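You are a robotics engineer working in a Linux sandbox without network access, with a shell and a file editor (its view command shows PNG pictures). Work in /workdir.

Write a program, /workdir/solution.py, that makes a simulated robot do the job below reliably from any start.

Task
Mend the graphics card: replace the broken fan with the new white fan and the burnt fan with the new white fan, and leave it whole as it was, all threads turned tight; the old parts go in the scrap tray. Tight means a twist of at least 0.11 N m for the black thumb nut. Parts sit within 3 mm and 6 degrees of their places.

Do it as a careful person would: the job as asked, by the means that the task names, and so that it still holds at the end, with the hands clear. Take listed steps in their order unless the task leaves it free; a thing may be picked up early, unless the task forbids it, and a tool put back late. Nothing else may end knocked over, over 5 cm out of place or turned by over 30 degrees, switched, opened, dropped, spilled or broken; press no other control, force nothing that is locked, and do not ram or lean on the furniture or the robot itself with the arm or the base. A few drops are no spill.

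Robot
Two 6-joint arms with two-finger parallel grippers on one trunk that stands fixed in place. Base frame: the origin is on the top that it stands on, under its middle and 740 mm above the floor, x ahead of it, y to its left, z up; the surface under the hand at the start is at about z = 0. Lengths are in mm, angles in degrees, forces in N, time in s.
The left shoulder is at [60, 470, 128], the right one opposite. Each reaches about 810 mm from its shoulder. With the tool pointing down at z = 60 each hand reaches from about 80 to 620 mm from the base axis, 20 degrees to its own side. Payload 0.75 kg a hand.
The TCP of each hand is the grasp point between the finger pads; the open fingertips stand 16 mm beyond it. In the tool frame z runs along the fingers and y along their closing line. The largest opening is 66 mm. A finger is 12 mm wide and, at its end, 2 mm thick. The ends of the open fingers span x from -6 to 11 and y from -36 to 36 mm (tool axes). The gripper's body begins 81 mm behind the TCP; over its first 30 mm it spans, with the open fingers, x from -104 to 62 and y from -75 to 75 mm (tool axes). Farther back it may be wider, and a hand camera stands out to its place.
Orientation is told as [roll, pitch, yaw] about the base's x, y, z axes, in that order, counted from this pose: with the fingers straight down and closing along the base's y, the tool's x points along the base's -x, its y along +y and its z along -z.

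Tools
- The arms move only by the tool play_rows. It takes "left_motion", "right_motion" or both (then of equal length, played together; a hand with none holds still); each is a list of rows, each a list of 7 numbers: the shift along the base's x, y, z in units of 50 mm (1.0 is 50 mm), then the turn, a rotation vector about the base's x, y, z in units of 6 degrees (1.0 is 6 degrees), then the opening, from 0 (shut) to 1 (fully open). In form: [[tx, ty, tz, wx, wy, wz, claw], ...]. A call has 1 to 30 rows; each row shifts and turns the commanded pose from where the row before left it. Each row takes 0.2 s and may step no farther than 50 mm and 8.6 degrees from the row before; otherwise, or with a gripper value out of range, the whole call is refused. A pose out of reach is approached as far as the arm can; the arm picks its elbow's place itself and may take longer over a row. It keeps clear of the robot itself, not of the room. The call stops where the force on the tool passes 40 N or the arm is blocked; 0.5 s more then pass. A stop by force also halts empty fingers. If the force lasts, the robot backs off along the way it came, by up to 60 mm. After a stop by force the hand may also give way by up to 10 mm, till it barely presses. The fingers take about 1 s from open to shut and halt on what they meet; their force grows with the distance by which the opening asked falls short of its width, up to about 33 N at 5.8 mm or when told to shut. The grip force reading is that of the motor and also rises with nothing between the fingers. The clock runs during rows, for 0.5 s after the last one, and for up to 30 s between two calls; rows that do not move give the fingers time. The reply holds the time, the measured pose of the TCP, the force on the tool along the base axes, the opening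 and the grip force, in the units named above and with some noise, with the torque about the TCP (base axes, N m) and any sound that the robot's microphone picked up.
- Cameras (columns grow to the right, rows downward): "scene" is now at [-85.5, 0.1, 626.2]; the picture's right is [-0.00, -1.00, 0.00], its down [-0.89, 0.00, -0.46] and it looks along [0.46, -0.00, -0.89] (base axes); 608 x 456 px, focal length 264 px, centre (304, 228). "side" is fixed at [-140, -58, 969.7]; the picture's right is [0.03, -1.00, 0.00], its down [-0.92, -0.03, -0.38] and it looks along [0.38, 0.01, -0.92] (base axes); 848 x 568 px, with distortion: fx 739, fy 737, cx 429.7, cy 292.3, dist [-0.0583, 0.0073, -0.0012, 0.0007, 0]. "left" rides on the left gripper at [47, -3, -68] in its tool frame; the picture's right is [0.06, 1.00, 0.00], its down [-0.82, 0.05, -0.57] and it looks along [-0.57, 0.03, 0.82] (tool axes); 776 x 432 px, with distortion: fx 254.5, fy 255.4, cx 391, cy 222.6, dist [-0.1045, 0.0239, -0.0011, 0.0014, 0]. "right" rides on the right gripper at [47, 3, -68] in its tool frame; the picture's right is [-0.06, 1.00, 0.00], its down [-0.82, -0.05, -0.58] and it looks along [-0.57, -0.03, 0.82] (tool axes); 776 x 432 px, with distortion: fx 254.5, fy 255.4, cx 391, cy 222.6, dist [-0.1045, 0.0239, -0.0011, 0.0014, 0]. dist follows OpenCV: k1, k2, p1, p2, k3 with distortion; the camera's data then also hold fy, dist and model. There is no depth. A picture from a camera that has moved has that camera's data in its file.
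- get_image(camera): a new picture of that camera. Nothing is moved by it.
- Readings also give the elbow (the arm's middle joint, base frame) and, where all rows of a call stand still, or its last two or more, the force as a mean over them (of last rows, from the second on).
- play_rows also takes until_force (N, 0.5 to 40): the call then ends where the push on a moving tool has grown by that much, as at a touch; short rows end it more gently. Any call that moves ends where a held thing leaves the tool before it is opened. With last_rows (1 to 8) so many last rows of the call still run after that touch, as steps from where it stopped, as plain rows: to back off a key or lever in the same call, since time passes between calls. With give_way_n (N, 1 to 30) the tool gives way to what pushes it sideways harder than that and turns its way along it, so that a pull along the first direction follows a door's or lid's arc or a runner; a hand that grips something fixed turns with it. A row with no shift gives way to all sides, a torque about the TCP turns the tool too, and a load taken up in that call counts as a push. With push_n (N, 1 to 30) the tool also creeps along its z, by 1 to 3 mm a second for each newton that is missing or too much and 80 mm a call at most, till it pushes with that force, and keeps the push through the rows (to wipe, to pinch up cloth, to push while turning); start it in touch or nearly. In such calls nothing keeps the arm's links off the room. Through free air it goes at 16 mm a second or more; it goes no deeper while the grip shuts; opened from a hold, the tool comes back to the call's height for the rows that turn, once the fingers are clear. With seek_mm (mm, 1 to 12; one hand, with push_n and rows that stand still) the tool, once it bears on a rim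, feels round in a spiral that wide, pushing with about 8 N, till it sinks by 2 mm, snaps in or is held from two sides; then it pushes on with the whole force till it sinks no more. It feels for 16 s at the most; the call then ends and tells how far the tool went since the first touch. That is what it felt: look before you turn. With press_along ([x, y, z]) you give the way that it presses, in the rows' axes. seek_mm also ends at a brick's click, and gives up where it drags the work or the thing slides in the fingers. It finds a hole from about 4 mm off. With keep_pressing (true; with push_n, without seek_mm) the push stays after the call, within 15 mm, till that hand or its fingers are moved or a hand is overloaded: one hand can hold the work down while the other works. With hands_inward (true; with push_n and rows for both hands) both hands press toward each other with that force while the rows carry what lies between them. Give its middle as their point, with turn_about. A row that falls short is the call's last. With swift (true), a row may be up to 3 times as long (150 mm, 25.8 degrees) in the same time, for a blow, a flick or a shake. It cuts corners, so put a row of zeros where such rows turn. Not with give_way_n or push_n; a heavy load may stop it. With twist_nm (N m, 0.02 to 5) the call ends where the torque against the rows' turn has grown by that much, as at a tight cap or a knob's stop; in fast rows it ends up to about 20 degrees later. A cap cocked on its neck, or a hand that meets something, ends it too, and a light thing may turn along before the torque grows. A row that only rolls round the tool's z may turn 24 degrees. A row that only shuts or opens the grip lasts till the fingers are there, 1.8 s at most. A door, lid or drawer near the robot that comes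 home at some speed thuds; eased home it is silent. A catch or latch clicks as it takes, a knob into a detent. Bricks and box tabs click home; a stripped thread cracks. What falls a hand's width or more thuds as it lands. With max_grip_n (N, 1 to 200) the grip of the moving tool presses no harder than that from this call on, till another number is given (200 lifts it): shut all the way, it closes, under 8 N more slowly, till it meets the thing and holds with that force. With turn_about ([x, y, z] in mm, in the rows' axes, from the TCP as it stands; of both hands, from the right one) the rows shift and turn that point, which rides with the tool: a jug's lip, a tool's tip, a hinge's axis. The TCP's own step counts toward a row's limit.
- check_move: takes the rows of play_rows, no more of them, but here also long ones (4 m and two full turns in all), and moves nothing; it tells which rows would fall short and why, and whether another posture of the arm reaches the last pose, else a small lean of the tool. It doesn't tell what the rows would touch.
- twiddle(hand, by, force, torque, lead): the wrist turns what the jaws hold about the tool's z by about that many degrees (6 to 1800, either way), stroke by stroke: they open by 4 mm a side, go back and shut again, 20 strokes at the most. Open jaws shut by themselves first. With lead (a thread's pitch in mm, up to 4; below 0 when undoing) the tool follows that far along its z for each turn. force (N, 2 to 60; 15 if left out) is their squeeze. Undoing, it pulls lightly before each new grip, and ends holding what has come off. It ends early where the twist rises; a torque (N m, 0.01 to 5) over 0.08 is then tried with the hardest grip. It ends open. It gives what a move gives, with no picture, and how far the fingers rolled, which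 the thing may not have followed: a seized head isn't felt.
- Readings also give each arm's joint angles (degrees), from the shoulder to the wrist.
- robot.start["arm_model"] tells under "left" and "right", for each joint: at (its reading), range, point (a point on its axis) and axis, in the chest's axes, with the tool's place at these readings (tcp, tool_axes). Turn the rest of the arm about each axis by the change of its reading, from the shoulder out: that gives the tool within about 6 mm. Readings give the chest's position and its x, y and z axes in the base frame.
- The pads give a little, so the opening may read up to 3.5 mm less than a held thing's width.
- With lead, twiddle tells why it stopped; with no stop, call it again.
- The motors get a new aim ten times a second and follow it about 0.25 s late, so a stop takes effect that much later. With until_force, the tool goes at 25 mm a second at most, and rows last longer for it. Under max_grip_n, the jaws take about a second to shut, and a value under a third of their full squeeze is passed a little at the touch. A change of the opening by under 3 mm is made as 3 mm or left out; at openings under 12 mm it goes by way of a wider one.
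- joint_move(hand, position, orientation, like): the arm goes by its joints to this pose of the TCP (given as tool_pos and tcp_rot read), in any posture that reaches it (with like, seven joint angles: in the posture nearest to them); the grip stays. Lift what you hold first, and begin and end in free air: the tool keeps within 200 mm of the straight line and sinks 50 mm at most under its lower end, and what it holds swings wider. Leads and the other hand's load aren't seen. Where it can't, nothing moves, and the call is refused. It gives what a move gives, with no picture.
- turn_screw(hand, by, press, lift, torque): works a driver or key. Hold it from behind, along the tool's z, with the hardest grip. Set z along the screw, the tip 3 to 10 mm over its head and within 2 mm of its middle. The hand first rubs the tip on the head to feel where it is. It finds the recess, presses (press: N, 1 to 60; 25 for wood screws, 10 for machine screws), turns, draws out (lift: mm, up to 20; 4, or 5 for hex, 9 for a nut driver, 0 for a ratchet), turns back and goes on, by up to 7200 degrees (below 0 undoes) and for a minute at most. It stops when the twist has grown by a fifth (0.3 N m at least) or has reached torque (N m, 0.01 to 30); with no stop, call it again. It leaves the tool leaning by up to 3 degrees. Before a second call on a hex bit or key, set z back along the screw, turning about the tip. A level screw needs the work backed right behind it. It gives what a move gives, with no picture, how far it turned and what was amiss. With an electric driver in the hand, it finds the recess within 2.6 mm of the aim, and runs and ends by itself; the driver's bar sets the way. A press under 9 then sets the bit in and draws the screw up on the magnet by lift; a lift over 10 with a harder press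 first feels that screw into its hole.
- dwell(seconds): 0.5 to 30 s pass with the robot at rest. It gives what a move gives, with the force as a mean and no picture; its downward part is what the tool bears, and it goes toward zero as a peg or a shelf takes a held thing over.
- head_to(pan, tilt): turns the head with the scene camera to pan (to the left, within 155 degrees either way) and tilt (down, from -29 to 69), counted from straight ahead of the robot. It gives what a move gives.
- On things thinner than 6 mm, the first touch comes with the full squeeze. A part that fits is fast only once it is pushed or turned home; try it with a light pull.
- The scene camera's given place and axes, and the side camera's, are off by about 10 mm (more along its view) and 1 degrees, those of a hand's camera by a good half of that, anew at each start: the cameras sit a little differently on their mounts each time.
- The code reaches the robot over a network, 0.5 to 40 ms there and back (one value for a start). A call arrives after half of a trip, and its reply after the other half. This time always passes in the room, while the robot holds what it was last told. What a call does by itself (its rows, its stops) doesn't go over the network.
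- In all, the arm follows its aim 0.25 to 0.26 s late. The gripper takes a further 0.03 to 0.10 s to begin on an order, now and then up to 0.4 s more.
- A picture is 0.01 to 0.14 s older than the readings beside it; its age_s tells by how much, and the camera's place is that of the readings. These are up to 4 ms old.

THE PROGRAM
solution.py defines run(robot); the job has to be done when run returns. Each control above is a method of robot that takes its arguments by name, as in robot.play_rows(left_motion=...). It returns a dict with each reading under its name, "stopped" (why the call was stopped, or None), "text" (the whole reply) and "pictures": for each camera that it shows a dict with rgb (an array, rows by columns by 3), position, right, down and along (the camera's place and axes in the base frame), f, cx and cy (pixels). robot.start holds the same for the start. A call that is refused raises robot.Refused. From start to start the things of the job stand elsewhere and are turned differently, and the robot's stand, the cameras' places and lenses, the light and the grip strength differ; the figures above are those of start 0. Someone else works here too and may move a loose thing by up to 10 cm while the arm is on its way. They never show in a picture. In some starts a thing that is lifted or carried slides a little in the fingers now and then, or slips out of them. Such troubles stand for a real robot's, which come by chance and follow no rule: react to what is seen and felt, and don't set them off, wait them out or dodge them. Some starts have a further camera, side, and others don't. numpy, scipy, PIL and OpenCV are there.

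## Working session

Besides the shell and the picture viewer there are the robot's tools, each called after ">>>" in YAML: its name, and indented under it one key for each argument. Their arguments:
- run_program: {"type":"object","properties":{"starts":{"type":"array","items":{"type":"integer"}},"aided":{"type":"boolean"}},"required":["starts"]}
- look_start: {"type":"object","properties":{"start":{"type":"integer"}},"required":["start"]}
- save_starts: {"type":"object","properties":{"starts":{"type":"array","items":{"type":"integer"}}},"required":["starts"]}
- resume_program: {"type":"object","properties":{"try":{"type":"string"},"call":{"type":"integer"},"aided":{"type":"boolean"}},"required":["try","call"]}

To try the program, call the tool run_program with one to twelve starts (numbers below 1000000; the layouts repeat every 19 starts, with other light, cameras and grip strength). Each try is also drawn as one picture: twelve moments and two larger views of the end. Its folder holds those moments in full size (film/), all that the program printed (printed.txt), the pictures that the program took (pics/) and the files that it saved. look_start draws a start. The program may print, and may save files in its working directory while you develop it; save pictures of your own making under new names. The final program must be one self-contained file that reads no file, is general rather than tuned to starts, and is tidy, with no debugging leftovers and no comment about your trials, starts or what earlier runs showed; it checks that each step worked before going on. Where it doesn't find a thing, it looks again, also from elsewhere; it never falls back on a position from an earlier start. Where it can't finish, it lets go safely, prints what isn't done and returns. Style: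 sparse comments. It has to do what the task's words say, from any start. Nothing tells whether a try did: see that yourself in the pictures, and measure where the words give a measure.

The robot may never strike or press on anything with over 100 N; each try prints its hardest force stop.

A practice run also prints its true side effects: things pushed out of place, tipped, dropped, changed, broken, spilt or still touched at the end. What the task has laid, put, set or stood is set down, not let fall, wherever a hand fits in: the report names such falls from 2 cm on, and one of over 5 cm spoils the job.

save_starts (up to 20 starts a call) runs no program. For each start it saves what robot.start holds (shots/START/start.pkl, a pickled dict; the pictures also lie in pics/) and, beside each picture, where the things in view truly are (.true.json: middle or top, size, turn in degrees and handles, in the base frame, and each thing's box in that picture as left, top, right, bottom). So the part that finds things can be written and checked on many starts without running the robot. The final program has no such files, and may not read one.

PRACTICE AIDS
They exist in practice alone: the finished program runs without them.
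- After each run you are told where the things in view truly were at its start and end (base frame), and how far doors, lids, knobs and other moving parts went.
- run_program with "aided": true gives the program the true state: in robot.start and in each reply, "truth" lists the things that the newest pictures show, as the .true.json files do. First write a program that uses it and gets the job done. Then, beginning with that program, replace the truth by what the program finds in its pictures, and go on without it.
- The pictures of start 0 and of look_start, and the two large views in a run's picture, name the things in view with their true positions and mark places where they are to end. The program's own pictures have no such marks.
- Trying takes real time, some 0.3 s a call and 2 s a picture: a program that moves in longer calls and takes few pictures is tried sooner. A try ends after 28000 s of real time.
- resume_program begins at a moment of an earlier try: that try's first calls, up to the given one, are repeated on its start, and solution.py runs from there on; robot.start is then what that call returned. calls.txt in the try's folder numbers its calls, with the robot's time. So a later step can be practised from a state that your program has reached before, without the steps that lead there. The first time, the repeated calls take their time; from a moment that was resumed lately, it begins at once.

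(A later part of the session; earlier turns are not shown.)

```bash
cd /workdir && cat src/d_arm.py
```

```text
# ---------------------------------------------------------------- the arms

def finger_edges(width):
    E = np.vstack([line([8.54, 2.16, 14], [15.74, 18, -22], [1, 0, .5], 1.6),
                   line([6.5, .04, 15.12], [.5, -.06, 14.9], [0, -.2, 1], .75),
                   line([-2.23, .15, 13], [-23.28, 6.02, -45], [-1, 0, 0], 2)])
    E[:, 1] += width / 2
    return np.vstack([E, E * np.tile([1, -1, 1], 3)])


def camera_mount(view, given, width):
    """The hand camera's true pose in the tool's frame, from the fingers in its picture."""
    E, light = finger_edges(width), view.rgb.max(2)
    soft = cv2.GaussianBlur(np.clip(light, 40, 100), (0, 0), 2)
    across = view.normals(inv(given), E)[1]
    shifts = np.array(list(itertools.product(range(-12, 13), range(-12, 13), range(-20, 21, 2))))
    uv = view.project(apply(inv(given), E[:, :3]) - shifts[:, None])
    best = shifts[(sample(soft, uv + 3 * across) - sample(soft, uv - 3 * across)).mean(1).argmax()]
    x, _, _, share = fit(view, lambda x: inv(given @ twist(x)), lambda *_: [(-light, E)],
                         np.diag([6, 6, 10, .75, .75, .75]) ** 2, (6, 3, 2, 2), np.r_[best, 0, 0, 0])
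    return given @ twist(x), share


def about_pads(x):
    return flat(0, 0, 10) @ twist(x) @ flat(0, 0, -10)


def polyline(points):
    return np.vstack([np.linspace(a, b, 8) for a, b in zip(points, points[1:])])


class Chain:
    """An arm's kinematics."""

    def __init__(self, start, hand):
        model, chest = start['arm_model'][hand], np.array(start['chest position'])
        self.zero = np.array(model['at'])[JOINTS]
        self.points = np.array(model['point'])[JOINTS] + chest
        self.axes = np.array(model['axis'])[JOINTS]
        self.axes /= np.linalg.norm(self.axes, axis=1)[:, None]
        self.tool = pose(Rotation.from_matrix(np.array(model['tool_axes']).T).as_matrix(), model['tcp'] + chest)

    def links(self, q):
        turns = [pose(R, p - R @ p) for p, R in zip(self.points, rot(self.axes * (q - self.zero)[:, None]))]
        return np.array(list(itertools.accumulate(turns, np.matmul)))

    def fk(self, q):
        return self.links(q)[-1] @ self.tool

    def jacobian(self, q, ahead=0.):
        links = self.links(q)
        axes = np.einsum('nij,nj->ni', links[:, :3, :3], self.axes)
        points = np.einsum('nij,nj->ni', links[:, :3, :3], self.points) + links[:, :3, 3]
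        point = apply(links[-1] @ self.tool, [0, 0, ahead])
        return np.vstack([np.radians(np.cross(axes, point - points)).T, axes.T])

    def ik(self, T, q):
        for _ in range(60):
            step = np.linalg.solve(self.jacobian(q), diff(T, self.fk(q)))
            q = q + step / max(1, abs(step).max() / 12)
            if abs(step).max() < 1e-3:
                return q
        raise Trouble('a pose is out of reach')


class Arm:
    """Moves one arm in true poses.

    The joints' offsets from their readings are estimated from the pictures, together with the pose of the
    thing looked at. Their sag and friction are learned as the arm moves, and the aim leads them by that much.
    """
    FRICTION = np.array([.36, .68, .35, .06, .06, .4])
    SCATTER = np.array([.1, .12, .18, .08, .08, .15])

    def __init__(self, robot, hand):
        self.robot, self.hand = robot, hand
        self.chain = Chain(robot.start, hand)
        self.shoulder = self.chain.points[1]
        self.read(robot.start)
        self.command, self.aim, self.opening = self.reading, self.q, 1.
        self.drag = np.c_[np.zeros(6), self.FRICTION]
        self.drag_P = np.array([np.diag(s) ** 2 for s in zip([.15, .4, .3, .1, .1, .15], [.1, .2, .1, 0, 0, .12])])
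        self.offsets, self.q_seen = np.zeros(6), self.q
        self.P = np.diag([1, 1.5, 1.5, 2.5, 2.5, 3, .6, .2, .3, .3, .3, .1] + [0] * 6) ** 2
        self.subject = self.held = self.hold = self.view = None
        self.in_step = False
        self.given_mount = self.mount = inv(self.reading) @ View(robot.start['pictures'][hand]).T
        self.clockwise = -np.sign(self.chain.jacobian(self.q)[5, 5])

    def read(self, reply):
        self.position, self.angles = reply[self.hand + '_tool_pos'], reply[self.hand + '_tcp_rot']
        self.joints = reply[self.hand + '_joint angles']
        self.reading = pose(Rotation.from_euler('xyz', self.angles, degrees=True).as_matrix() @ DOWN, self.position)
        self.q = self.chain.ik(self.reading, np.array(self.joints)[JOINTS])
        self.width = reply[self.hand + '_grip_width']
        self.torque = -np.dot(reply[self.hand + '_moment'], self.reading[:3, 2])
        self.r = reply  #dev

    def at(self):
        return self.chain.fk(self.q + self.offsets)

    # Reach

    def stretch(self, T):
        return np.linalg.norm(apply(T, [0, 0, -HAND]) - self.shoulder)

    def outward(self, T):
        way = (T[:3, 3] - self.shoulder) * [1, 1, 0]
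        return way / np.linalg.norm(way)

    def bearing(self, T):
        return np.degrees(np.arctan2(*self.outward(T)[1::-1]))

    def handy_yaw(self, T, period):
        """Of the frame's like turns, the one that twists the wrist least."""
        twisted = heading(T) - self.bearing(T)
        return wrap(twisted, period) - twisted

    def within_reach(self, T):
        axis = np.cross(self.outward(T), [0, 0, 1])
        leaned = (pose(rot(axis * angle) @ T[:3, :3], T[:3, 3]) for angle in range(60))
        return next((L for L in leaned if self.stretch(L) <= REACH + 4), T)

    # Commands

    def sync(self):
        """Makes the commanded pose known again, as it is not at first or after a stop."""
        self.command, self.aim = self.reading, self.q
        self.read(self.robot.joint_move(hand=self.hand, position=self.position, orientation=self.angles, like=self.joints))
        self.in_step = True

    def play(self, aims, opening=None):
        self.opening = self.opening if opening is None else opening
        rows, start = [], self.q
        for aim in aims:
            step = diff(self.chain.fk(aim), self.command)
            most = 8.2 if (aim - self.aim)[:5].any() else 23.6
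            n = int(max(np.linalg.norm(step[:3]) / 48, np.linalg.norm(step[3:]) / most)) + 1
            rows += [(step / n / [50, 50, 50, 6, 6, 6]).tolist() + [float(self.opening)]] * n
            self.command, self.aim = self.chain.fk(aim), aim
        stopped = None
        while rows and not stopped:
            reply = self.robot.play_rows(**{self.hand + '_motion': rows[:30]})
            self.read(reply)
            rows, stopped = rows[30:], reply['stopped']
            dev_reply(self, reply)  #dev
        self.drag_P[:, 0, 0] += (.006 * abs(self.q - start)[:5].max()) ** 2
        if stopped:
            self.command, self.aim, self.in_step = self.reading, self.q, False
        if self.held and self.width < self.held.width - 5:
            lost, self.held = self.held, None
            lost.T = level(self.at() @ self.hold)
            lost.fallen = True
            raise Trouble(f'the {lost.name} slipped out of the fingers')
        if stopped:
            raise Trouble(stopped)

    def lead(self, q, way=0):
        sag = self.chain.jacobian(q)[2] * [0, .11, .14, 0, 0, 0]
        return sag + self.drag[:, 0] + way * self.drag[:, 1]

    def learn(self, way):
        miss = self.aim - self.q - self.lead(self.q, way)
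        if not self.in_step or abs(miss).max() > 2:
            return
        for j in np.flatnonzero(abs(way) > .99):
            h, P = np.array([1, way[j]]), self.drag_P[j]
            P[0, 0] += (.3 * self.SCATTER[j]) ** 2
            gain = P @ h / (h @ P @ h + self.SCATTER[j] ** 2)
            self.drag[j] += gain * miss[j]
            P -= np.outer(gain, h @ P)

    def grip(self, opening):
        self.play([self.aim], opening)

    def relax(self):
        self.play([self.q + self.lead(self.q)])

    def roll(self, by):
        self.play(np.linspace(self.aim, self.aim + [0, 0, 0, 0, 0, by * self.clockwise], int(abs(by) / 23.5) + 2)[1:])

    def roll_to(self, angle):
        self.roll(angle - self.aim[5] * self.clockwise)

    def move(self, *goals, step=35., opening=None):
        """Straight lines through free air; the last joint takes its own way so that it stays in range."""
        q, aims, arm = self.q + self.offsets, [], np.array([1, 1, 1, 1, 1, 0])
        for goal in goals:
            end = self.chain.ik(goal, q)
            end[5] = np.clip(wrap(end[5]), -172, 172)
            start, spin = self.chain.fk(q * arm), np.array([q[5], end[5]])
            d = diff(self.chain.fk(end * arm), start)
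            turn = d[3:] + [0, 0, self.clockwise * (spin[0] - spin[1])]
            n = int(max(np.linalg.norm(d[:3]) / step, np.linalg.norm(turn) / 7.5)) + 1
            for s in np.arange(1, n + 1) / n:
                p = self.chain.ik(pose(rot(d[3:] * s) @ start[:3, :3], start[:3, 3] + d[:3] * s), q * arm)
                p[5] += spin @ [1 - s, s]
                way, q = np.clip((p - q) / .05, -1, 1), p
                aims.append(q - self.offsets + self.lead(q - self.offsets, way))
        self.play(aims + aims[-1:], opening)
        self.learn(way)

    def travel(self, T, opening=None):
        here, goals = self.at(), [T]
        if apart(here, T) > 25 or np.linalg.norm(diff(here, T)[3:]) > 20:
            goals = [up(P, TRAVEL_Z - P[2, 3]) for P in (here, T) if P[2, 3] < TRAVEL_Z] + goals
        self.move(*map(self.within_reach, goals), opening=opening)

    # Fine moves

    def nudge(self, dq, rows=2):
        way = np.sign(dq) * (abs(dq) > [.01, .01, .01, .02, .02, .15])
        half = self.drag[:, 1] / 2
        resting = np.clip(self.aim - self.q - self.lead(self.q), -half, half) * (way == 0)
        base = self.q + self.lead(self.q + dq, way) + resting
        self.play([base + dq * s for s in (np.linspace(0, 1, rows) if rows > 2 else (1, 1))])
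        return way

    def settle(self, T, side=.6, height=1., tilt=1., yaw=.5):
        """Brings the fingertips to the pose, leaving as many of the sticky joints alone as it can."""
        weights, tips = np.array([20, 20, 1 / height, 1 / tilt, 1 / tilt, 10]), flat(0, 0, TIP)
        for attempt in range(10):
            miss, J = diff(T @ tips, self.at() @ tips), self.chain.jacobian(self.q + self.offsets, TIP)
            for large in ([], [1], [0], [2], [0, 1], [1, 2], [0, 2], [0, 1, 2]):
                used, dq = large + [3, 4, 5], np.zeros(6)
                dq[used] = np.linalg.lstsq(weights[:, None] * J[:, used], weights * miss, rcond=None)[0]
                left = miss - J @ dq
                if abs(left[2]) < height and np.hypot(*left[3:5]) < tilt and np.hypot(*left[:2]) < .1:
                    break
            if not large and np.hypot(*miss[:2]) < side and abs(miss[5]) < yaw:
                break
            if abs(dq).max() > 4:
                self.move(T, step=15)
            else:
                self.learn(self.nudge(dq))
        dev('   settle', attempt, -diff(T @ tips, self.at() @ tips))  #dev
        if np.linalg.norm(diff(T @ tips, self.at() @ tips)[:3]) > 4:
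            raise Trouble('the hand does not get to its place')

    def plumb(self, q):
        """Joint step that lowers the fingertips straight by 1 mm, with the shoulder and the wrist alone."""
        dq, used = np.zeros(6), [1, 3, 4, 5]
        dq[used] = np.linalg.solve(self.chain.jacobian(q, TIP)[np.ix_([0, 1, 2, 5], used)], [0, 0, -1, 0])
        return dq

    def above(self, T, by):
        """The pose from which sinking by that much leads to T."""
        q = self.chain.ik(T, self.q)
        return self.chain.fk(q - by * self.plumb(q - by / 2 * self.plumb(q)))

    def sink(self, by):
        """Returns the share of the way that the hand went."""
        q, before = self.q + self.offsets, apply(self.at(), [0, 0, TIP])[2]
        self.nudge(by * self.plumb(q + by / 2 * self.plumb(q)), 2 + int(abs(by) / 3))
        return (before - apply(self.at(), [0, 0, TIP])[2]) / by

    def give(self):
        """The way down that one degree of the shoulder makes: a measure for light pushes."""
        return 1 / abs(self.plumb(self.q)[1])

    def touch_down(self, limit):
        floor = self.at()[2, 3] - limit
        while self.sink(self.give()) > .65:
            if self.at()[2, 3] < floor:
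                raise Trouble('nothing bears the part')

    def lean(self, shift, press, turn=0.):
        """The wrist urges the fingertips sideways while the shoulder bears down."""
        J, dq = self.chain.jacobian(self.q + self.offsets, TIP), np.zeros(6)
        dq[1] = -press / J[2, 1]
        dq[3:] = np.linalg.solve(J[[0, 1, 5], 3:], [shift[0], shift[1], turn])
        way = np.sign(dq) * [0, 1, 0, 1, 1, turn != 0] + [0, 0, .4 * np.sign(dq[1]), 0, 0, 0]
        self.play(np.linspace(self.aim, self.q + self.lead(self.q, way) + dq, 4)[1:])

    def lift(self, by):
        goal = self.at()[2, 3] + by
        for _ in range(5):
            if self.at()[2, 3] < goal - 3:
                self.sink(self.at()[2, 3] - goal)

    # Holding

    def grasp(self, thing, grip):
        """Shuts the fingers on a thing; grip is the pose meant for the tool in the thing's frame."""
        self.grip(0)
        self.subject = None
        if abs(self.width + 1.5 - thing.width) > 2.5:
            raise Trouble(f'the fingers did not close on the {thing.name}')
        self.held, self.hold = thing, twist(diff(inv(self.at()) @ thing.T @ grip) * [1, 0, 1, 0, 1, 0]) @ inv(grip)

    def release(self, room):
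        self.relax()
        thing, self.held, self.subject = self.held, None, None
        thing.T = self.at() @ self.hold
        self.grip(min(1, (thing.width + room) / 66))

    def carried(self):
        return self.at() @ self.hold

    # Seeing

    def snap(self):
        picture = self.robot.get_image(camera=self.hand)['pictures'][self.hand]
        dev_picture(self, picture)  #dev
        return View(picture)

    def picture(self, with_load=False):
        view, to_camera = self.snap(), inv(self.mount)
        rim = polyline(np.array([[-30, 8, -62], [-1.5, 0, 15], [8.4, 0, 15.2], [8.4, 1.8, 15.2], [18.5, 24, -36],
                                 [22, 45, -45], [20, 70, -60]]) + [0, self.width / 2, 0])
        for side in (1, -1):
            uv = view.project(apply(to_camera, rim * [1, side, 1]))
            far = uv[-1, 0] + side * 600
            view.hide(np.vstack([uv, [far, uv[-1, 1]], [far, 900], [uv[0, 0], 900]]))
        if self.held and not with_load:
            loop = polyline(np.array([[1, 1, 0], [1, -1, 0], [-1, -1, 0], [-1, 1, 0], [1, 1, 0]]))
            corners = np.vstack([loop, loop + [0, 0, 1]]) * self.held.size
            view.hide(cv2.convexHull(view.project(apply(to_camera @ self.hold, corners)).astype(np.float32))[:, 0])
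        return view

    def calibrate(self):
        self.mount, share = camera_mount(self.snap(), self.given_mount, self.width)
        dev('   mount', self.hand, diff(inv(self.given_mount) @ self.mount), share)  #dev
        self.mount1 = self.mount  #dev
        return share > .6

    def seen(self, T):
        return inv(self.at() @ self.mount) @ T

    def look(self, thing, span=40, allowed=lambda T: True):
        """Finds a thing near its last known place; corrects its pose, the joints' offsets and the camera's mount."""
        self.view = view = self.picture()
        way = abs(self.q - self.q_seen)[:5].max()
        drift = np.r_[np.array([.06, .06, .06, .15, .15]) + .01 * way, .05 + .001 * way, np.zeros(6), .1, .1, 0, 0, 0, .02]
        found = match(view, self.seen(thing.T), thing.near, span, thing.turns(thing.turn_limit), thing.step)
        for score, D in [item for item in found if item[0] > .45 and allowed(thing.T @ item[1])][:3]:
            T, x, P = thing.T, np.r_[np.zeros(12), diff(D)], self.P + np.diag(drift ** 2)
            if thing is not self.subject or apart(D, np.eye(4)) > 8 or abs(heading(D)) > 5:
                T, x, P = level(T @ D), np.zeros(18), linalg.block_diag(P[:12, :12], np.diag(thing.spread) ** 2)

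            def place(x):
                return inv(self.chain.fk(self.q + self.offsets + x[:6]) @ about_pads(x[6:12]) @ self.mount) @ T @ twist(x[12:])

            x, P, count, share = fit(view, place, thing.edges, P, thing.reaches, x)
            dev_look(self, thing, score, D, count, share, x, T @ twist(x[12:]))  #dev
            if count >= thing.least and share > .7:
                self.offsets, self.mount, thing.T = self.offsets + x[:6], about_pads(x[6:12]) @ self.mount, T @ twist(x[12:])
                self.P, self.subject, self.q_seen = P, thing, self.q
                return True
        dev('   NOT SEEN', thing.name, [(round(s, 2), diff(D)[[0, 1, 5]]) for s, D in found[:3]])  #dev
        return False

    def inspect(self):
        """Measures how the held thing sits in the fingers."""
        thing, view = self.held, self.picture(with_load=True)
        starts = [np.array([dx, 0, dz, 0, 0, 0.]) for dx in (0, -3, 3) for dz in (0, 4)]
        fits = [fit(view, lambda x: inv(self.mount) @ about_pads(x) @ self.hold, thing.edges,
                    np.diag(thing.play) ** 2, thing.reaches_held, x) for x in starts]
        x, _, count, share = max(fits, key=lambda result: result[2] * result[3] - np.linalg.norm(result[0]))
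        dev('   inspect', thing.name, x, count, round(share, 2))  #dev
        if count >= thing.least_held and share > .6:
            self.hold = about_pads(x) @ self.hold
        return count >= thing.least_held and share > .6
```

```bash
cd /workdir && cat src/e_job.py src/y_dev.py build.py
```

```text
# ---------------------------------------------------------------- the job

class Job:
    def __init__(self, robot):
        self.robot = robot
        self.arms = [Arm(robot, 'left'), Arm(robot, 'right')]
        self.card, self.tray = Card(), Tray('scrap tray')
        self.shroud = Shroud('shroud', seat=flat(0, 0, SHROUD_Z))
        self.nuts = {x: Nut('thumb nut', seat=flat(x, 0, NUT_Z)) for x in STUDS}
        self.old, self.new, self.spots, self.slots = {}, {}, {}, [-38, 38]
        self.busy = None

    # Moving about

    def park(self, arm):
        arm.travel(down([300, np.sign(arm.shoulder[1]) * 440, 240]))

    def use(self, arm):
        if self.busy and self.busy is not arm:
            self.park(self.busy)
        self.busy = arm
        return arm

    def nearest(self, T):
        return min(self.arms, key=lambda arm: np.linalg.norm(T[:3, 3] - arm.shoulder))

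    def holder(self, part):
        return next((arm for arm in self.arms if arm.held is part), None)

    def place_of(self, part):
        return level(part.T) if part.seat is None else level(self.card.T) @ part.seat

    def back_off(self, arm):
        if not arm.held and arm.opening < .1:
            arm.grip(min(1, (arm.width + 14) / 66))
        arm.move(arm.within_reach(up(arm.at(), max(TRAVEL_Z - arm.at()[2, 3], 5))), step=10)
        if not arm.in_step:
            arm.sync()

    def attempt(self, step, *args):
        for tries_left in range(5, -1, -1):
            try:
                dev('STEP', step.__name__, *[a for a in args if np.isscalar(a)], 't', self.arms[0].r['time_s'], self.arms[1].r['time_s'])  #dev
                dev_state(self, step.__name__, args)  #dev
                return step(*args)
            except (Trouble, self.robot.Refused) as trouble:
                print(f'{step.__name__}: {trouble}')
                if self.busy:
                    with contextlib.suppress(Trouble, self.robot.Refused):
                        self.back_off(self.busy)
                if not tries_left:
                    raise Trouble(trouble)

    # Finding things

    def overview(self, turn=0):
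        """A picture of the bench from the head, which looks from elsewhere at each turn."""
        self.use(None)
        if turn % 4 == 3 and 'side' in self.robot.start['pictures']:
            return View(self.robot.get_image(camera='side')['pictures']['side'])
        self.robot.head_to(pan=(0, 20, -20, 0)[turn % 4], tilt=(63, 60, 60, 68)[turn % 4])
        picture = self.robot.get_image(camera='scene')['pictures']['scene']
        dev_picture(None, picture)  #dev
        return View(picture)

    def taken(self, thing, T):
        """Whether a like thing is known to be at that place."""
        parts = [*self.nuts.values(), *self.old.values(), *self.new.values()]
        places = [self.place_of(part) for part in parts if type(part) is type(thing) and part is not thing and part.T is not None]
        if isinstance(thing, Fan):
            places += [self.card.T @ seat for seat in self.card.fans.values()]
        if isinstance(thing, Tray):
            places += [self.card.T, self.place_of(self.shroud)]
        return any(apart(T, place) < 1.6 * thing.size[1] for place in places)

    def candidates(self, thing, view, camera, centre, span):
        """Places on the bench that look like the thing from afar, the likeliest first."""
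        step = max(1.5, min(4, thing.size[1] / 10))
        found = match(view, inv(camera) @ centre, thing.far, span, thing.turns(50), step)
        found = [(score - apart(D, np.eye(4)) / 1500, centre @ D) for score, D in found if score > .4]
        return [T for _, T in sorted(found, key=lambda item: -item[0]) if -120 < T[0, 3] < 420 and not self.taken(thing, T)]

    def search(self, arm, thing, turn, tried):
        centre = level(thing.T)
        if turn % 2:
            view = self.overview(turn // 2)
            found = self.candidates(thing, view, view.T, centre, 200 + 60 * turn)
        else:
            self.use(arm).travel(down(centre[:3, 3] * [1, 1, 0] + [0, 0, 250] + 50 * arm.outward(centre), arm.bearing(centre) + 25 * turn))
            found = self.candidates(thing, arm.picture(), arm.at() @ arm.mount, centre, 160)
        thing.T = next((T for T in found if all(apart(T, P) > 25 for P in tried)), thing.T)

    def sight(self, arm, thing, stand, opening=None, span=40):
        """Takes the hand to a stand, given in the thing's frame, till it sees the thing from there."""
        tried = []
        for _ in range(10):
            self.use(arm).travel(level(thing.T) @ stand, opening)
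            if not arm.look(thing, span, allowed=lambda T: not self.taken(thing, T)):
                if span < 40 or len(tried) > 5:
                    break
                tried.append(thing.T)
                self.search(arm, thing, len(tried) - 1, tried)
            elif apart(arm.at(), thing.T @ stand) < 15:
                return
        raise Trouble(f'the {thing.name} is not to be seen')

    def sight_card(self, arm, x, side=0., z=135., turn=0.):
        """Looks at the card along its length, with the place x in the clear part of the picture."""
        yaw = arm.handy_yaw(self.card.T, 180) + turn
        self.sight(arm, self.card, flat(x, side, 0, yaw) @ down([12, 0, z]), None if arm.held else 1)

    def locate(self, arm, part, stand, opening, span=40):
        if part.seat is None:
            self.sight(arm, part, stand, opening, span)
        else:
            self.sight(arm, self.card, part.seat @ stand, opening, span)
            part.T = self.card.T @ part.seat

    def near_end(self, arm):
        return -np.sign(arm.outward(self.card.T) @ self.card.T[:3, 0])

    def free_side(self):
        return 1 if self.card.T[0, 3] < 200 else -1

    # Getting ready

    def wake(self, arm):
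        arm.sync()
        arm.move(arm.within_reach(up(arm.at(), 20)), opening=1)
        self.park(arm)
        for yaw in (30, -30, 60):
            if arm.calibrate():
                return
            arm.roll(yaw)
        raise Trouble('the fingers are not to be seen')

    def survey(self):
        bench = flat(200, 0, 0, -90)
        for turn in range(4):
            view = self.overview(turn)
            for thing in (self.card, self.tray):
                thing.T = next(iter(self.candidates(thing, view, view.T, bench, 560)), None)
                if thing.T is None:
                    break
            else:
                self.view, self.card_in_view = view, self.card.T
                return
        raise Trouble('the card and the scrap tray are not to be seen')

    def study_card(self, arm):
        """Views from several sides tell the joints' offsets."""
        toward, turn = self.near_end(arm), 90 * arm.clockwise
        for x, z, yaw in ((20, 200, 0), (-30, 135, 0), (90, 135, 0), (50, 130, turn), (50, 130, -turn), (50, 130, 0)):
            self.sight_card(arm, x * toward, 0, z, yaw)
        hubs = {x: hub_colour(arm.view, arm.seen(self.card.T @ seat)) for x, seat in self.card.fans.items()}
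        burnt = min(hubs, key=lambda x: hubs[x].sum())
        broken = min(set(hubs) - {burnt}, key=lambda x: blueness(hubs[x]))
        dev('   hubs', hubs, broken, burnt)  #dev
        self.old = {x: Fan(name, False, flat(x, 0, SEAT_Z)) for x, name in ((broken, 'broken fan'), (burnt, 'burnt fan'))}

    def choose_spots(self):
        """Clear places on the bench for the shroud and the nuts."""
        x, y = np.meshgrid(np.arange(-120, 420, 4.), np.arange(-560, 560, 4.), indexing='ij')
        shift = flat(*(self.card_in_view - self.card.T)[:2, 3])
        rgb, seen = self.view.read(inv(self.view.T) @ shift, x, y, 0)
        blue = blueness(cv2.GaussianBlur(rgb, (0, 0), .7))
        clear = seen & (blue > .4 * np.percentile(blue, 70))
        points = np.stack([x, y, 0 * x], -1)

        def block(T, size):
            clear[box(*np.moveaxis(apply(inv(T), points)[..., :2], -1, 0), *size[:2]) < 0] = False

        block(self.card.T, self.card.size)
        for part in (self.shroud, *self.nuts.values()):
            source = self.place_of(part)
            arm = self.nearest(source)
            room = 4 * ndimage.distance_transform_edt(np.pad(clear, 1))[1:-1, 1:-1]
            radius = np.hypot(x - arm.shoulder[0], y - arm.shoulder[1])
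            fair = (radius > 220) & (radius < 500) & (np.hypot(x, y) > 150) & (x < self.card.T[0, 3])
            options = []
            for yaw in range(-90, 90, 10):
                along = rot([0, 0, yaw])[:2, 0] * (part.size[0] - part.size[1]) / 4
                margin = np.min([ndimage.shift(room, s * along, order=1) for s in np.linspace(-1, 1, 7)], 0) - part.size[1]
                merit = np.minimum(margin, 45) - np.hypot(x - source[0, 3], y - source[1, 3]) / 25 - 1000 * ~fair
                i = np.unravel_index(merit.argmax(), merit.shape)
                options.append((merit[i], margin[i], flat(x[i], y[i], 0, yaw)))
            _, margin, spot = max(options, key=lambda option: option[0])
            dev('   spot', part.name, arm.hand, margin, spot[:2, 3], heading(spot))  #dev
            if margin < 10:
                raise Trouble(f'there is no room for the {part.name}')
            self.spots[part] = spot
            block(spot, part.size)

    # Picking up and setting down

    def least_pitch(self, arm, part, yaw, places):
        for pitch in sorted(range(-40, 41), key=abs):
            if all(arm.stretch(up(T @ part.grip(yaw, pitch), 12)) < REACH for T in places):
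                return pitch
        return 90

    def opening_for(self, part):
        return min(1, (part.width + part.room) / 66)

    def come_over(self, arm, part, yaw):
        if part.seat is not None:
            self.sight_card(arm, np.clip(part.seat[0, 3], -72, 72) if self.card.covered else 0)
        else:
            self.sight(arm, part, flat(0, 0, 0, yaw) @ down([10, 0, 115]), 1)

    def close_in(self, arm, part, grip):
        """Brings the open fingers round a part."""
        hover = part.size[2] - part.grip_z + 6
        self.locate(arm, part, up(grip, hover + 12), self.opening_for(part), 12)
        goal = level(part.T) @ grip
        arm.settle(arm.above(goal, hover), side=1, height=2)
        if arm.sink(hover) < .6:
            raise Trouble(f'the fingers meet something beside the {part.name}')
        arm.settle(goal)

    def pick(self, arm, part, grip):
        self.close_in(arm, part, grip)
        arm.grasp(part, grip)
        part.seat = None
        arm.lift(20)

    def put(self, arm, T, period=180):
        part = arm.held
        T = T @ flat(0, 0, 0, arm.handy_yaw(T @ inv(arm.hold), period))
        arm.travel(up(T @ inv(arm.hold), 50))
        arm.inspect()
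        arm.move(arm.above(T @ inv(arm.hold), 10), step=12)
        arm.touch_down(25)
        dev('   put', part.name, diff(arm.carried(), T))  #dev
        if arm.carried()[2, 3] > T[2, 3] + 7:
            raise Trouble(f'something lies under the {part.name}')
        arm.release(part.room - 4)
        part.T = flat(*part.T[:2, 3], T[2, 3], heading(part.T))
        arm.lift(20)

    # Taking apart

    def on_nut(self, arm, x):
        here = self.card.T @ flat(x, 0)
        return down(apply(here, [0, 0, 75.5 + TIP]), heading(arm.at()))

    def reach_nut(self, arm, x, angle):
        self.sight_card(arm, np.sign(x) * 72, z=150)
        self.sight_card(arm, np.sign(x) * 72, z=115)
        arm.move(up(self.on_nut(arm, x), 20), opening=.45)
        arm.roll_to(angle)
        arm.settle(arm.above(self.on_nut(arm, x), 12), side=1, height=2)
        arm.sink(12)

    def pinch_nut(self, arm, x, angle):
        if not arm.opening:
            arm.relax()
            arm.grip(.45)
        arm.roll_to(angle)
        arm.settle(self.on_nut(arm, x))
        arm.grip(0)
        arm.subject = None
        if abs(arm.width + 1.5 - Nut.width) > 2.5:
            raise Trouble('the fingers did not close on the thumb nut')

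    def comes_off(self, arm):
        free = arm.sink(-5) > .6
        if not free:
            arm.relax()
        return free

    def unscrew(self, arm, x):
        nut = self.nuts[x]
        self.reach_nut(arm, x, 150)
        for _ in range(14):
            self.pinch_nut(arm, x, 150)
            arm.roll(-300)
            nut.turned += 300
            hold = inv(arm.at()) @ self.card.T @ flat(x, 0, THREAD_Z)
            if nut.turned > 1500 and self.comes_off(arm):
                arm.held, arm.hold, nut.seat = nut, pose(DOWN, hold[:3, 3] * [1, 0, 1]), None
                return arm.lift(15)
        raise Trouble('the thumb nut does not come off')

    def take_off_nut(self, x):
        nut = self.nuts[x]
        arm = self.use(self.nearest(self.card.T @ flat(x, 0)))
        if nut.seat is not None:
            self.unscrew(arm, x)
        if arm.held:
            self.put(arm, self.spots[nut], 1)

    def take_off_shroud(self):
        arm, shroud = self.use(self.nearest(self.card.T)), self.shroud
        if not arm.held:
            yaw = arm.handy_yaw(self.place_of(shroud), 180)
            self.come_over(arm, shroud, yaw)
            self.pick(arm, shroud, shroud.grip(yaw))
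        self.card.covered = False
        self.put(arm, self.spots[shroud])

    def scrap_fan(self, x):
        fan = self.old[x]
        if not self.holder(fan):
            options = []
            for arm, slot in itertools.product(self.arms, self.slots):
                source, target = self.place_of(fan), self.tray.T @ flat(slot, 0, 4)
                yaw = arm.handy_yaw(source, 180)
                target = target @ flat(0, 0, 0, arm.handy_yaw(target, 180) - yaw)
                options.append((self.least_pitch(arm, fan, yaw, [source, target]), arm, yaw, slot))
            pitch, arm, yaw, self.slot = min(options, key=lambda option: abs(option[0]))
            dev('   plan', arm.hand, pitch, self.slot)  #dev
            self.come_over(arm, fan, yaw)
            self.pick(arm, fan, fan.grip(yaw, pitch))
            self.card.fans.pop(x, None)
        arm = self.holder(fan)
        yaw = arm.handy_yaw(self.tray.T, 180)
        self.sight(arm, self.tray, flat(0, 60 * -np.sign(self.tray.T[0, 1]), 0, yaw) @ down([0, 0, 150]))
        self.put(arm, self.tray.T @ flat(self.slot, 0, 4))
        self.slots.remove(self.slot)

    # Putting together

    def find_spare(self, fan):
        for turn in range(4):
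            view = self.overview(turn)
            found = self.candidates(fan, view, view.T, flat(220, 300, 4, -90), 400)
            found = [T for T in found if box(*apply(inv(self.card.T), T[:3, 3])[:2], *self.card.size[:2]) > 0]
            if found:
                fan.T = max(found[:3 - len(self.new)], key=lambda T: apart(T, self.card.T))
                return
        raise Trouble('no new fan is to be seen')

    def pick_spare(self, fan, seat):
        arm = self.nearest(fan.T)
        self.come_over(arm, fan, arm.handy_yaw(fan.T, 90))
        turns = [flat(0, 0, 0, angle) for angle in (0, 90, 180, -90)]
        phases = [abs(blade_phase(arm.view, arm.seen(fan.T @ turn))) for turn in turns]
        dev('   phases', np.round(phases, 1))  #dev
        fan.T, arm.subject = fan.T @ turns[np.argmin(phases)], None
        target = self.card.T @ seat
        yaw = arm.handy_yaw(target, 180)
        pitch = self.least_pitch(arm, fan, yaw, [fan.T, target])
        dev('   plan', arm.hand, pitch, heading(fan.T))  #dev
        self.pick(arm, fan, fan.grip(yaw, pitch))

    def height_over(self, arm, T):
        miss = diff(inv(T) @ arm.carried())
        dev('   over', miss)  #dev
        return miss[2]

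    def ease_fan_in(self, arm, seat):
        """One corner goes into its bracket first and guides the rest."""
        corner = np.sign(arm.outward(seat) @ seat[:3, :2])
        tilted = seat @ twist([*-corner, 7.5, -2 * corner[1], 2 * corner[0], 0])
        arm.travel(up(tilted @ inv(arm.hold), 15))
        arm.inspect()
        arm.settle(tilted @ inv(arm.hold), height=1.2, tilt=.6, yaw=.3)
        arm.sink(self.height_over(arm, seat) - 2.5)
        way = seat[:3, :2] @ corner
        arm.lean(3 * way, 2.5)
        for _ in range(3):
            arm.lean(1.5 * way, 4)
            if self.height_over(arm, seat) < 2.4:
                return
        arm.relax()
        arm.lift(12)
        raise Trouble('the fan does not go into its seat')

    def fit_fan(self, x):
        seat = flat(x, 0, SEAT_Z)
        fan = self.new.setdefault(x, Fan('new fan', True))
        if fan.T is None:
            self.find_spare(fan)
        if not self.holder(fan):
            self.pick_spare(fan, seat)
        arm = self.holder(fan)
        self.sight_card(arm, -x / 4, 70 * self.free_side(), 135)
        self.sight_card(arm, 0, 62 * self.free_side(), 110)
        self.ease_fan_in(arm, self.card.T @ seat)
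        arm.release(12)
        arm.lift(20)
        self.sight_card(arm, x if x * self.near_end(arm) > 0 else x / 3, z=125)
        fan.T = self.card.T @ seat
        if not arm.look(fan, 12):
            raise Trouble('the new fan is not to be seen in its seat')
        miss = diff(inv(self.card.T @ seat) @ fan.T)
        dev('   fan miss', miss)  #dev
        if np.hypot(*miss[:2]) > 1.5 or miss[2] > 1.5 or np.linalg.norm(miss[3:]) > 3:
            raise Trouble('the new fan does not lie in its seat')
        fan.seat = self.card.fans[x] = seat @ twist(np.clip(miss, -.5, .5) * [1, 1, 0, 0, 0, 1])

    def put_on_shroud(self):
        arm, shroud = self.use(self.nearest(self.card.T)), self.shroud
        if not arm.held:
            yaw = arm.handy_yaw(self.card.T, 180)
            self.come_over(arm, shroud, yaw)
            self.pick(arm, shroud, shroud.grip(yaw))
        for x in (-50, 50, 0):
            self.sight_card(arm, x, 82 * self.free_side(), 120)
        seat = self.card.T @ flat(0, 0, SHROUD_Z)
        arm.move(up(seat @ inv(arm.hold), 32))
        arm.inspect()
        arm.settle(arm.above(seat @ inv(arm.hold), 19), tilt=.6, yaw=.2)
        self.height_over(arm, seat)  #dev
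        arm.sink(9)
        self.height_over(arm, seat)  #dev
        arm.touch_down(25)
        if self.height_over(arm, seat) > 2.5:
            arm.relax()
            arm.lift(20)
            raise Trouble('the shroud does not go over the studs')
        arm.release(8)
        arm.lift(20)
        self.card.covered, shroud.seat = True, flat(0, 0, SHROUD_Z)

    def start_nut(self, arm, x):
        nut = self.nuts[x]
        if not arm.held:
            yaw = arm.handy_yaw(nut.T, 1)
            self.come_over(arm, nut, yaw)
            self.pick(arm, nut, nut.grip(yaw))
        self.sight_card(arm, np.sign(x) * 72, z=150)
        self.sight_card(arm, np.sign(x) * 72, z=115)
        start = self.card.T @ flat(x, 0, THREAD_Z)
        start = start @ flat(0, 0, 0, heading(arm.carried()) - heading(start))
        arm.move(up(start @ inv(arm.hold), 14))
        arm.inspect()
        arm.settle(arm.above(start @ inv(arm.hold), 7), side=.45, tilt=.7, yaw=2)
        self.height_over(arm, start)  #dev
        arm.touch_down(14)
        self.height_over(arm, start)  #dev
        arm.roll_to(-150)
        self.height_over(arm, start)  #dev
        arm.roll(300)
        self.height_over(arm, start)  #dev
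        if self.comes_off(arm):
            raise Trouble('the thumb nut does not take the thread')
        arm.held, nut.seat, nut.turned = None, flat(x, 0, NUT_Z), 300

    def tighten(self, arm, x):
        """Whole strokes at first, then short steps with the twist read after each."""
        nut, idle, firm = self.nuts[x], [], 0
        while nut.turned < 3600:
            self.pinch_nut(arm, x, -150)
            stroke, extra = 0, .1 * firm
            while stroke < 285:
                by = 300 if nut.turned < 1400 else 5 if extra > .08 else 20
                arm.roll(by)
                stroke, nut.turned = stroke + by, nut.turned + by
                idle.append(arm.torque)
                extra = arm.torque - np.median(idle)
                firm = firm + 1 if extra > .12 else 0
                if extra > .07: dev('   twist', nut.turned, round(extra, 2), round(np.median(idle), 2))  #dev
                if firm > 4 or firm > 1 and extra > .2:
                    return
        raise Trouble('the thumb nut does not get tight')

    def put_on_nut(self, x):
        arm = self.use(self.nearest(self.card.T @ flat(x, 0)))
        if self.nuts[x].seat is None:
            self.start_nut(arm, x)
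        else:
            self.reach_nut(arm, x, -150)
        self.tighten(arm, x)
        arm.relax()
        arm.grip(.45)
        arm.lift(20)

    def mend(self):
        for arm in self.arms:
            self.attempt(self.wake, arm)
        self.attempt(self.survey)
        for arm in sorted(self.arms, key=lambda arm: arm is self.nearest(self.card.T @ flat(STUDS[0], 0))):
            self.attempt(self.study_card, arm)
        self.attempt(self.choose_spots)
        for x in STUDS:
            self.attempt(self.take_off_nut, x)
        self.attempt(self.take_off_shroud)
        for x in self.old:
            self.attempt(self.scrap_fan, x)
            self.attempt(self.fit_fan, x)
        self.attempt(self.put_on_shroud)
        for x in STUDS:
            self.attempt(self.put_on_nut, x)
        self.use(None)


def run(robot):
    Job(robot).mend()


import pickle, traceback, time
np.set_printoptions(precision=2, suppress=True, linewidth=200)
LOG, STATES, COUNT, LAST = [], [], [0], {}
def dev(*a): print(*a)
def truth_of(r):
    t = r.get('truth'); t = t['things'] if isinstance(t, dict) else t
    return t or []
def dev_reply(arm, r):
    extra = [l for l in r['text'].split('\n') if not l.startswith(('left', 'right', 'chest', 'head', 'time_s'))]
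    if extra: print('   TEXT', r['time_s'], ' | '.join(extra)[:300])
    f = np.linalg.norm(r[arm.hand + '_ft_force'])
    if f > 22: print('   FORCE', r['time_s'], r[arm.hand + '_ft_force'])
    LAST['truth'] = truth_of(r)
def dev_picture(arm, picture):
    e = dict(call=COUNT[0], pic=dict(picture), truth=LAST.get('truth'))
    if arm: e.update(h=arm.hand, q=arm.q.copy(), w=arm.width, M=arm.mount, at=arm.at(), held=arm.held and arm.held.name, hold=arm.hold, off=arm.offsets.copy())
    LOG.append(e)
def dev_look(arm, thing, score, D, count, share, x, T):
    LOG[-1].update(thing=thing.name, T=T, at=arm.chain.fk(arm.q + arm.offsets + x[:6]))
    print('   look #%d %s %s s=%.2f' % (len(LOG) - 1, arm.hand, thing.name, score), diff(D)[[0, 1, 5]], count, '%.2f' % share, 'off', arm.offsets + x[:6], 'm', diff(flat(0,0,-10) @ about_pads(x[6:12]) @ arm.mount @ inv(arm.mount1) @ flat(0,0,10))[:5], 'T', np.r_[T[:3, 3], heading(T), slant(T)])
class Counting:
    def __init__(s, robot): s._r = robot; s.start = robot.start; s.Refused = robot.Refused
    def __getattr__(s, k):
        f = getattr(s._r, k)
        def g(**kw):
            r = f(**kw); COUNT[0] += 1; return r
        return g
class P_(pickle.Pickler):
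    def persistent_id(s, o):
        if isinstance(o, Counting): return 'robot'
        if isinstance(o, View): return 'view'
        if isinstance(o, type) and o.__name__ in ('Job', 'Arm', 'Chain', 'Card', 'Shroud', 'Fan', 'Nut', 'Tray'): return o.__name__
def dev_state(job, name, args):
    import io
    for a in job.arms: a.r = {k: v for k, v in a.r.items() if k != 'pictures'}
    b = io.BytesIO(); P_(b).dump((job, name, args)); STATES.append((COUNT[0], name, b.getvalue())); print('   call', COUNT[0])
def dev_load(robot, run_name, call):
    import io, glob
    class U(pickle.Unpickler):
        def persistent_load(s, k): return robot if k == 'robot' else None if k == 'view' else globals()[k]
    d = glob.glob('/workdir/runs/%s*' % run_name)[0]
    blob = [b for c, n, b in pickle.load(open(d + '/states.pkl', 'rb')) if c == call][-1]
    COUNT[0] = call
    return U(io.BytesIO(blob)).load()
_run = run
def run(robot):
    robot = Counting(robot)
    try:
        if 'main' in globals(): main(robot)
        else: _run(robot)
    except Exception: print(traceback.format_exc())
    finally:
        for e in LOG: e['pic']['rgb'] = cv2.imencode('.png', np.asarray(e['pic']['rgb']))[1]
        pickle.dump(LOG, open('log.pkl', 'wb')); pickle.dump(STATES, open('states.pkl', 'wb'))
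import sys, glob
mode = sys.argv[1] if len(sys.argv) > 1 else 'dev'
s = ''.join(open(f).read() for f in sorted(glob.glob('/workdir/src/[a-x]_*.py')))
if mode == 'final': s = ''.join(l for l in s.splitlines(True) if not l.rstrip().endswith('#dev'))
else:
    s += open('/workdir/src/y_dev.py').read()
    if mode != 'dev': s += open(mode).read()
open('/workdir/solution.py', 'w').write(s); compile(s, 's', 'exec')
```

```bash
cd /workdir && grep -n -A1 -E "^STEP" runs/018_start0/printed.txt | grep -v '^--' | paste - - ; cat dev2.py show.py; cat exp.py | head -30; ls runs/018_start0 | head -20
```

```text
1:STEP wake t 0.0 0.0	2-   call 0
4:STEP wake t 4.9 0.0	5-   call 4
7:STEP survey t 4.9 8.8	8-   call 8
9:STEP study_card t 4.9 8.8	10-   call 10
18:STEP study_card t 4.9 30.0	19-   call 22
27:STEP choose_spots t 53.8 33.7	28-   call 35
32:STEP take_off_nut -99 t 53.8 33.7	33-   call 35
47:STEP take_off_nut 99 t 178.2 33.7	48-   call 122
62:STEP take_off_shroud t 182.0 307.8	63-   call 212
70:STEP scrap_fan -58 t 182.0 331.9	71-   call 231
80:STEP fit_fan -58 t 182.0 365.9	81-   call 258
98:STEP scrap_fan 58 t 403.5 370.0	99-   call 290
109:STEP fit_fan 58 t 407.5 436.2	110-   call 313
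127:STEP put_on_shroud t 486.9 440.4	128-   call 354
144:STEP put_on_shroud t 491.4 551.3	145-   call 394
154:STEP put_on_shroud t 491.4 596.5	155-   call 424
164:STEP put_on_shroud t 491.4 636.2	165-   call 454
177:STEP put_on_shroud t 491.4 725.9	178-   call 494
187:STEP put_on_shroud t 491.4 752.0	188-   call 527
import pickle, json, glob, time
for f in sorted(glob.glob('/workdir/src/[a-x]_*.py')): exec(compile(open(f).read(), f, 'exec'))
np.set_printoptions(precision=2,suppress=True,linewidth=200)
def start(n): return pickle.load(open(f'/workdir/shots/{n}/start.pkl','rb'))
def true(n): return json.load(open(f'/workdir/shots/{n}/pics/000_side.true.json'))['things']
def draw(v, X, E, scale=2, col=(0,255,0), im=None):
    if im is None: im = cv2.resize(v.rgb[...,::-1].astype(np.uint8), None, fx=scale, fy=scale, interpolation=cv2.INTER_CUBIC)
    for p in (v.project(apply(X, E[:,:3]))+.5)*scale-.5:
        if abs(p).max()<5000: cv2.circle(im, tuple(int(round(x*16)) for x in p), 14, col, -1, cv2.LINE_AA, 4)
    return im

def log(run):
    d = sorted(glob.glob('/workdir/runs/%s*' % run))[-1]
    L = pickle.load(open(d + '/log.pkl', 'rb'))
    for e in L: e['pic']['rgb'] = cv2.imdecode(e['pic']['rgb'], 1)
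    return L
def tile(ims, cols, name='a', w=None):
    w = w or 1552 // cols
    ims = [cv2.resize(i, (w, int(ims[0].shape[0] * w / ims[0].shape[1])), interpolation=cv2.INTER_AREA if i.shape[1] > w else cv2.INTER_CUBIC) for i in ims]
    while len(ims) % cols: ims.append(ims[0] * 0)
    cv2.imwrite('/workdir/v/%s.png' % name, np.vstack([np.hstack(ims[i:i + cols]) for i in range(0, len(ims), cols)]))
def gam(im, g=.5): return (255 * (im / 255.) ** g).astype(np.uint8)
def label(im, t):
    im = im.copy(); cv2.putText(im, str(t), (5, 22), 0, .7, (0, 255, 0), 2); return im
import sys
exec(open('/workdir/dev2.py').read())
L = log(sys.argv[1]); idx = eval(sys.argv[2]); cols = int(sys.argv[3]) if len(sys.argv) > 3 else 3
tile([label(cv2.resize(L[i]['pic']['rgb'][..., ::-1], (776, 432)), i) for i in idx], cols)
def main(robot):
    C=flat(241,-37,0,-85); Ci=inv(C)
    a,b=restore(robot,'010_start0'); a.fr[3:5,1]=.06; a.frP[3:5,1,1]=1e-6; a.frP[3:5,0,1]=0; a.frP[3:5,1,0]=0
    a.take(robot.start); a.off=np.array([.19,.36,-.41,.78,-.94,-.4]); a.g=.45; a.grip
    a.cmd=a.T.copy(); a.u=a.q.copy()
    robot.play_rows(left_motion=[[0,0,0,0,0,0,.45]]); a.take(robot.play_rows(left_motion=[[0,0,.6,0,0,0,.45]])); a.jump(a.T)
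    def goal(z):
        T=Ci@a.at(); return C@down([-99,0,z],np.degrees(np.arctan2(-T[0,1],T[1,1])))
    rel=lambda: (Ci@a.at()@flat(0,0,TIP))[:3,3]-[-99,0,0]
    a.roll(150-a.u[5]); a.settle(goal(100)); a.move(goal(76+TIP),step=8); a.settle(goal(76+TIP),dxy=.5); a.grip(0)
    def show(tag): print(tag,'%.1f %.2f'%(a.q[5],a.u[5]-a.q[5]),a.r['left_moment'],a.r['left_ft_force'],rel(),things(a.r)[0][1:], a.r['text'].count('crack'),a.width)
    def regrip():
        a.relax(); a.grip(.45); a.roll(150-a.u[5]); a.settle(goal(76+TIP),dxy=.6,dz=1); a.grip(0)
    for rep,tw in enumerate((.1,.05,.15)):
        for k in range(4):
            a.roll(-280,twist_nm=tw); show('fast')
            if a.r['stopped']: break
            regrip()
        if a.q[5]<-100: regrip()
        a.relax()
        for i in range(14):
            a.roll(-5); show('step')
            if a.r['left_moment'][2]>.33: break
        a.relax(); show('relaxed')
        if rep<2:
            regrip(); a.roll(-1); 
            a.relax(); a.grip(.45); a.roll(-100-a.u[5]); a.settle(goal(76+TIP),dxy=.6,dz=1); a.grip(0)
            for i in range(14): a.roll(6); show('back')
            a.roll(120); regrip()
    a.snap('end'); keep(a,b)
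calls.txt
film
film.png
log.pkl
pics
printed.txt
solution.py
states.pkl
```

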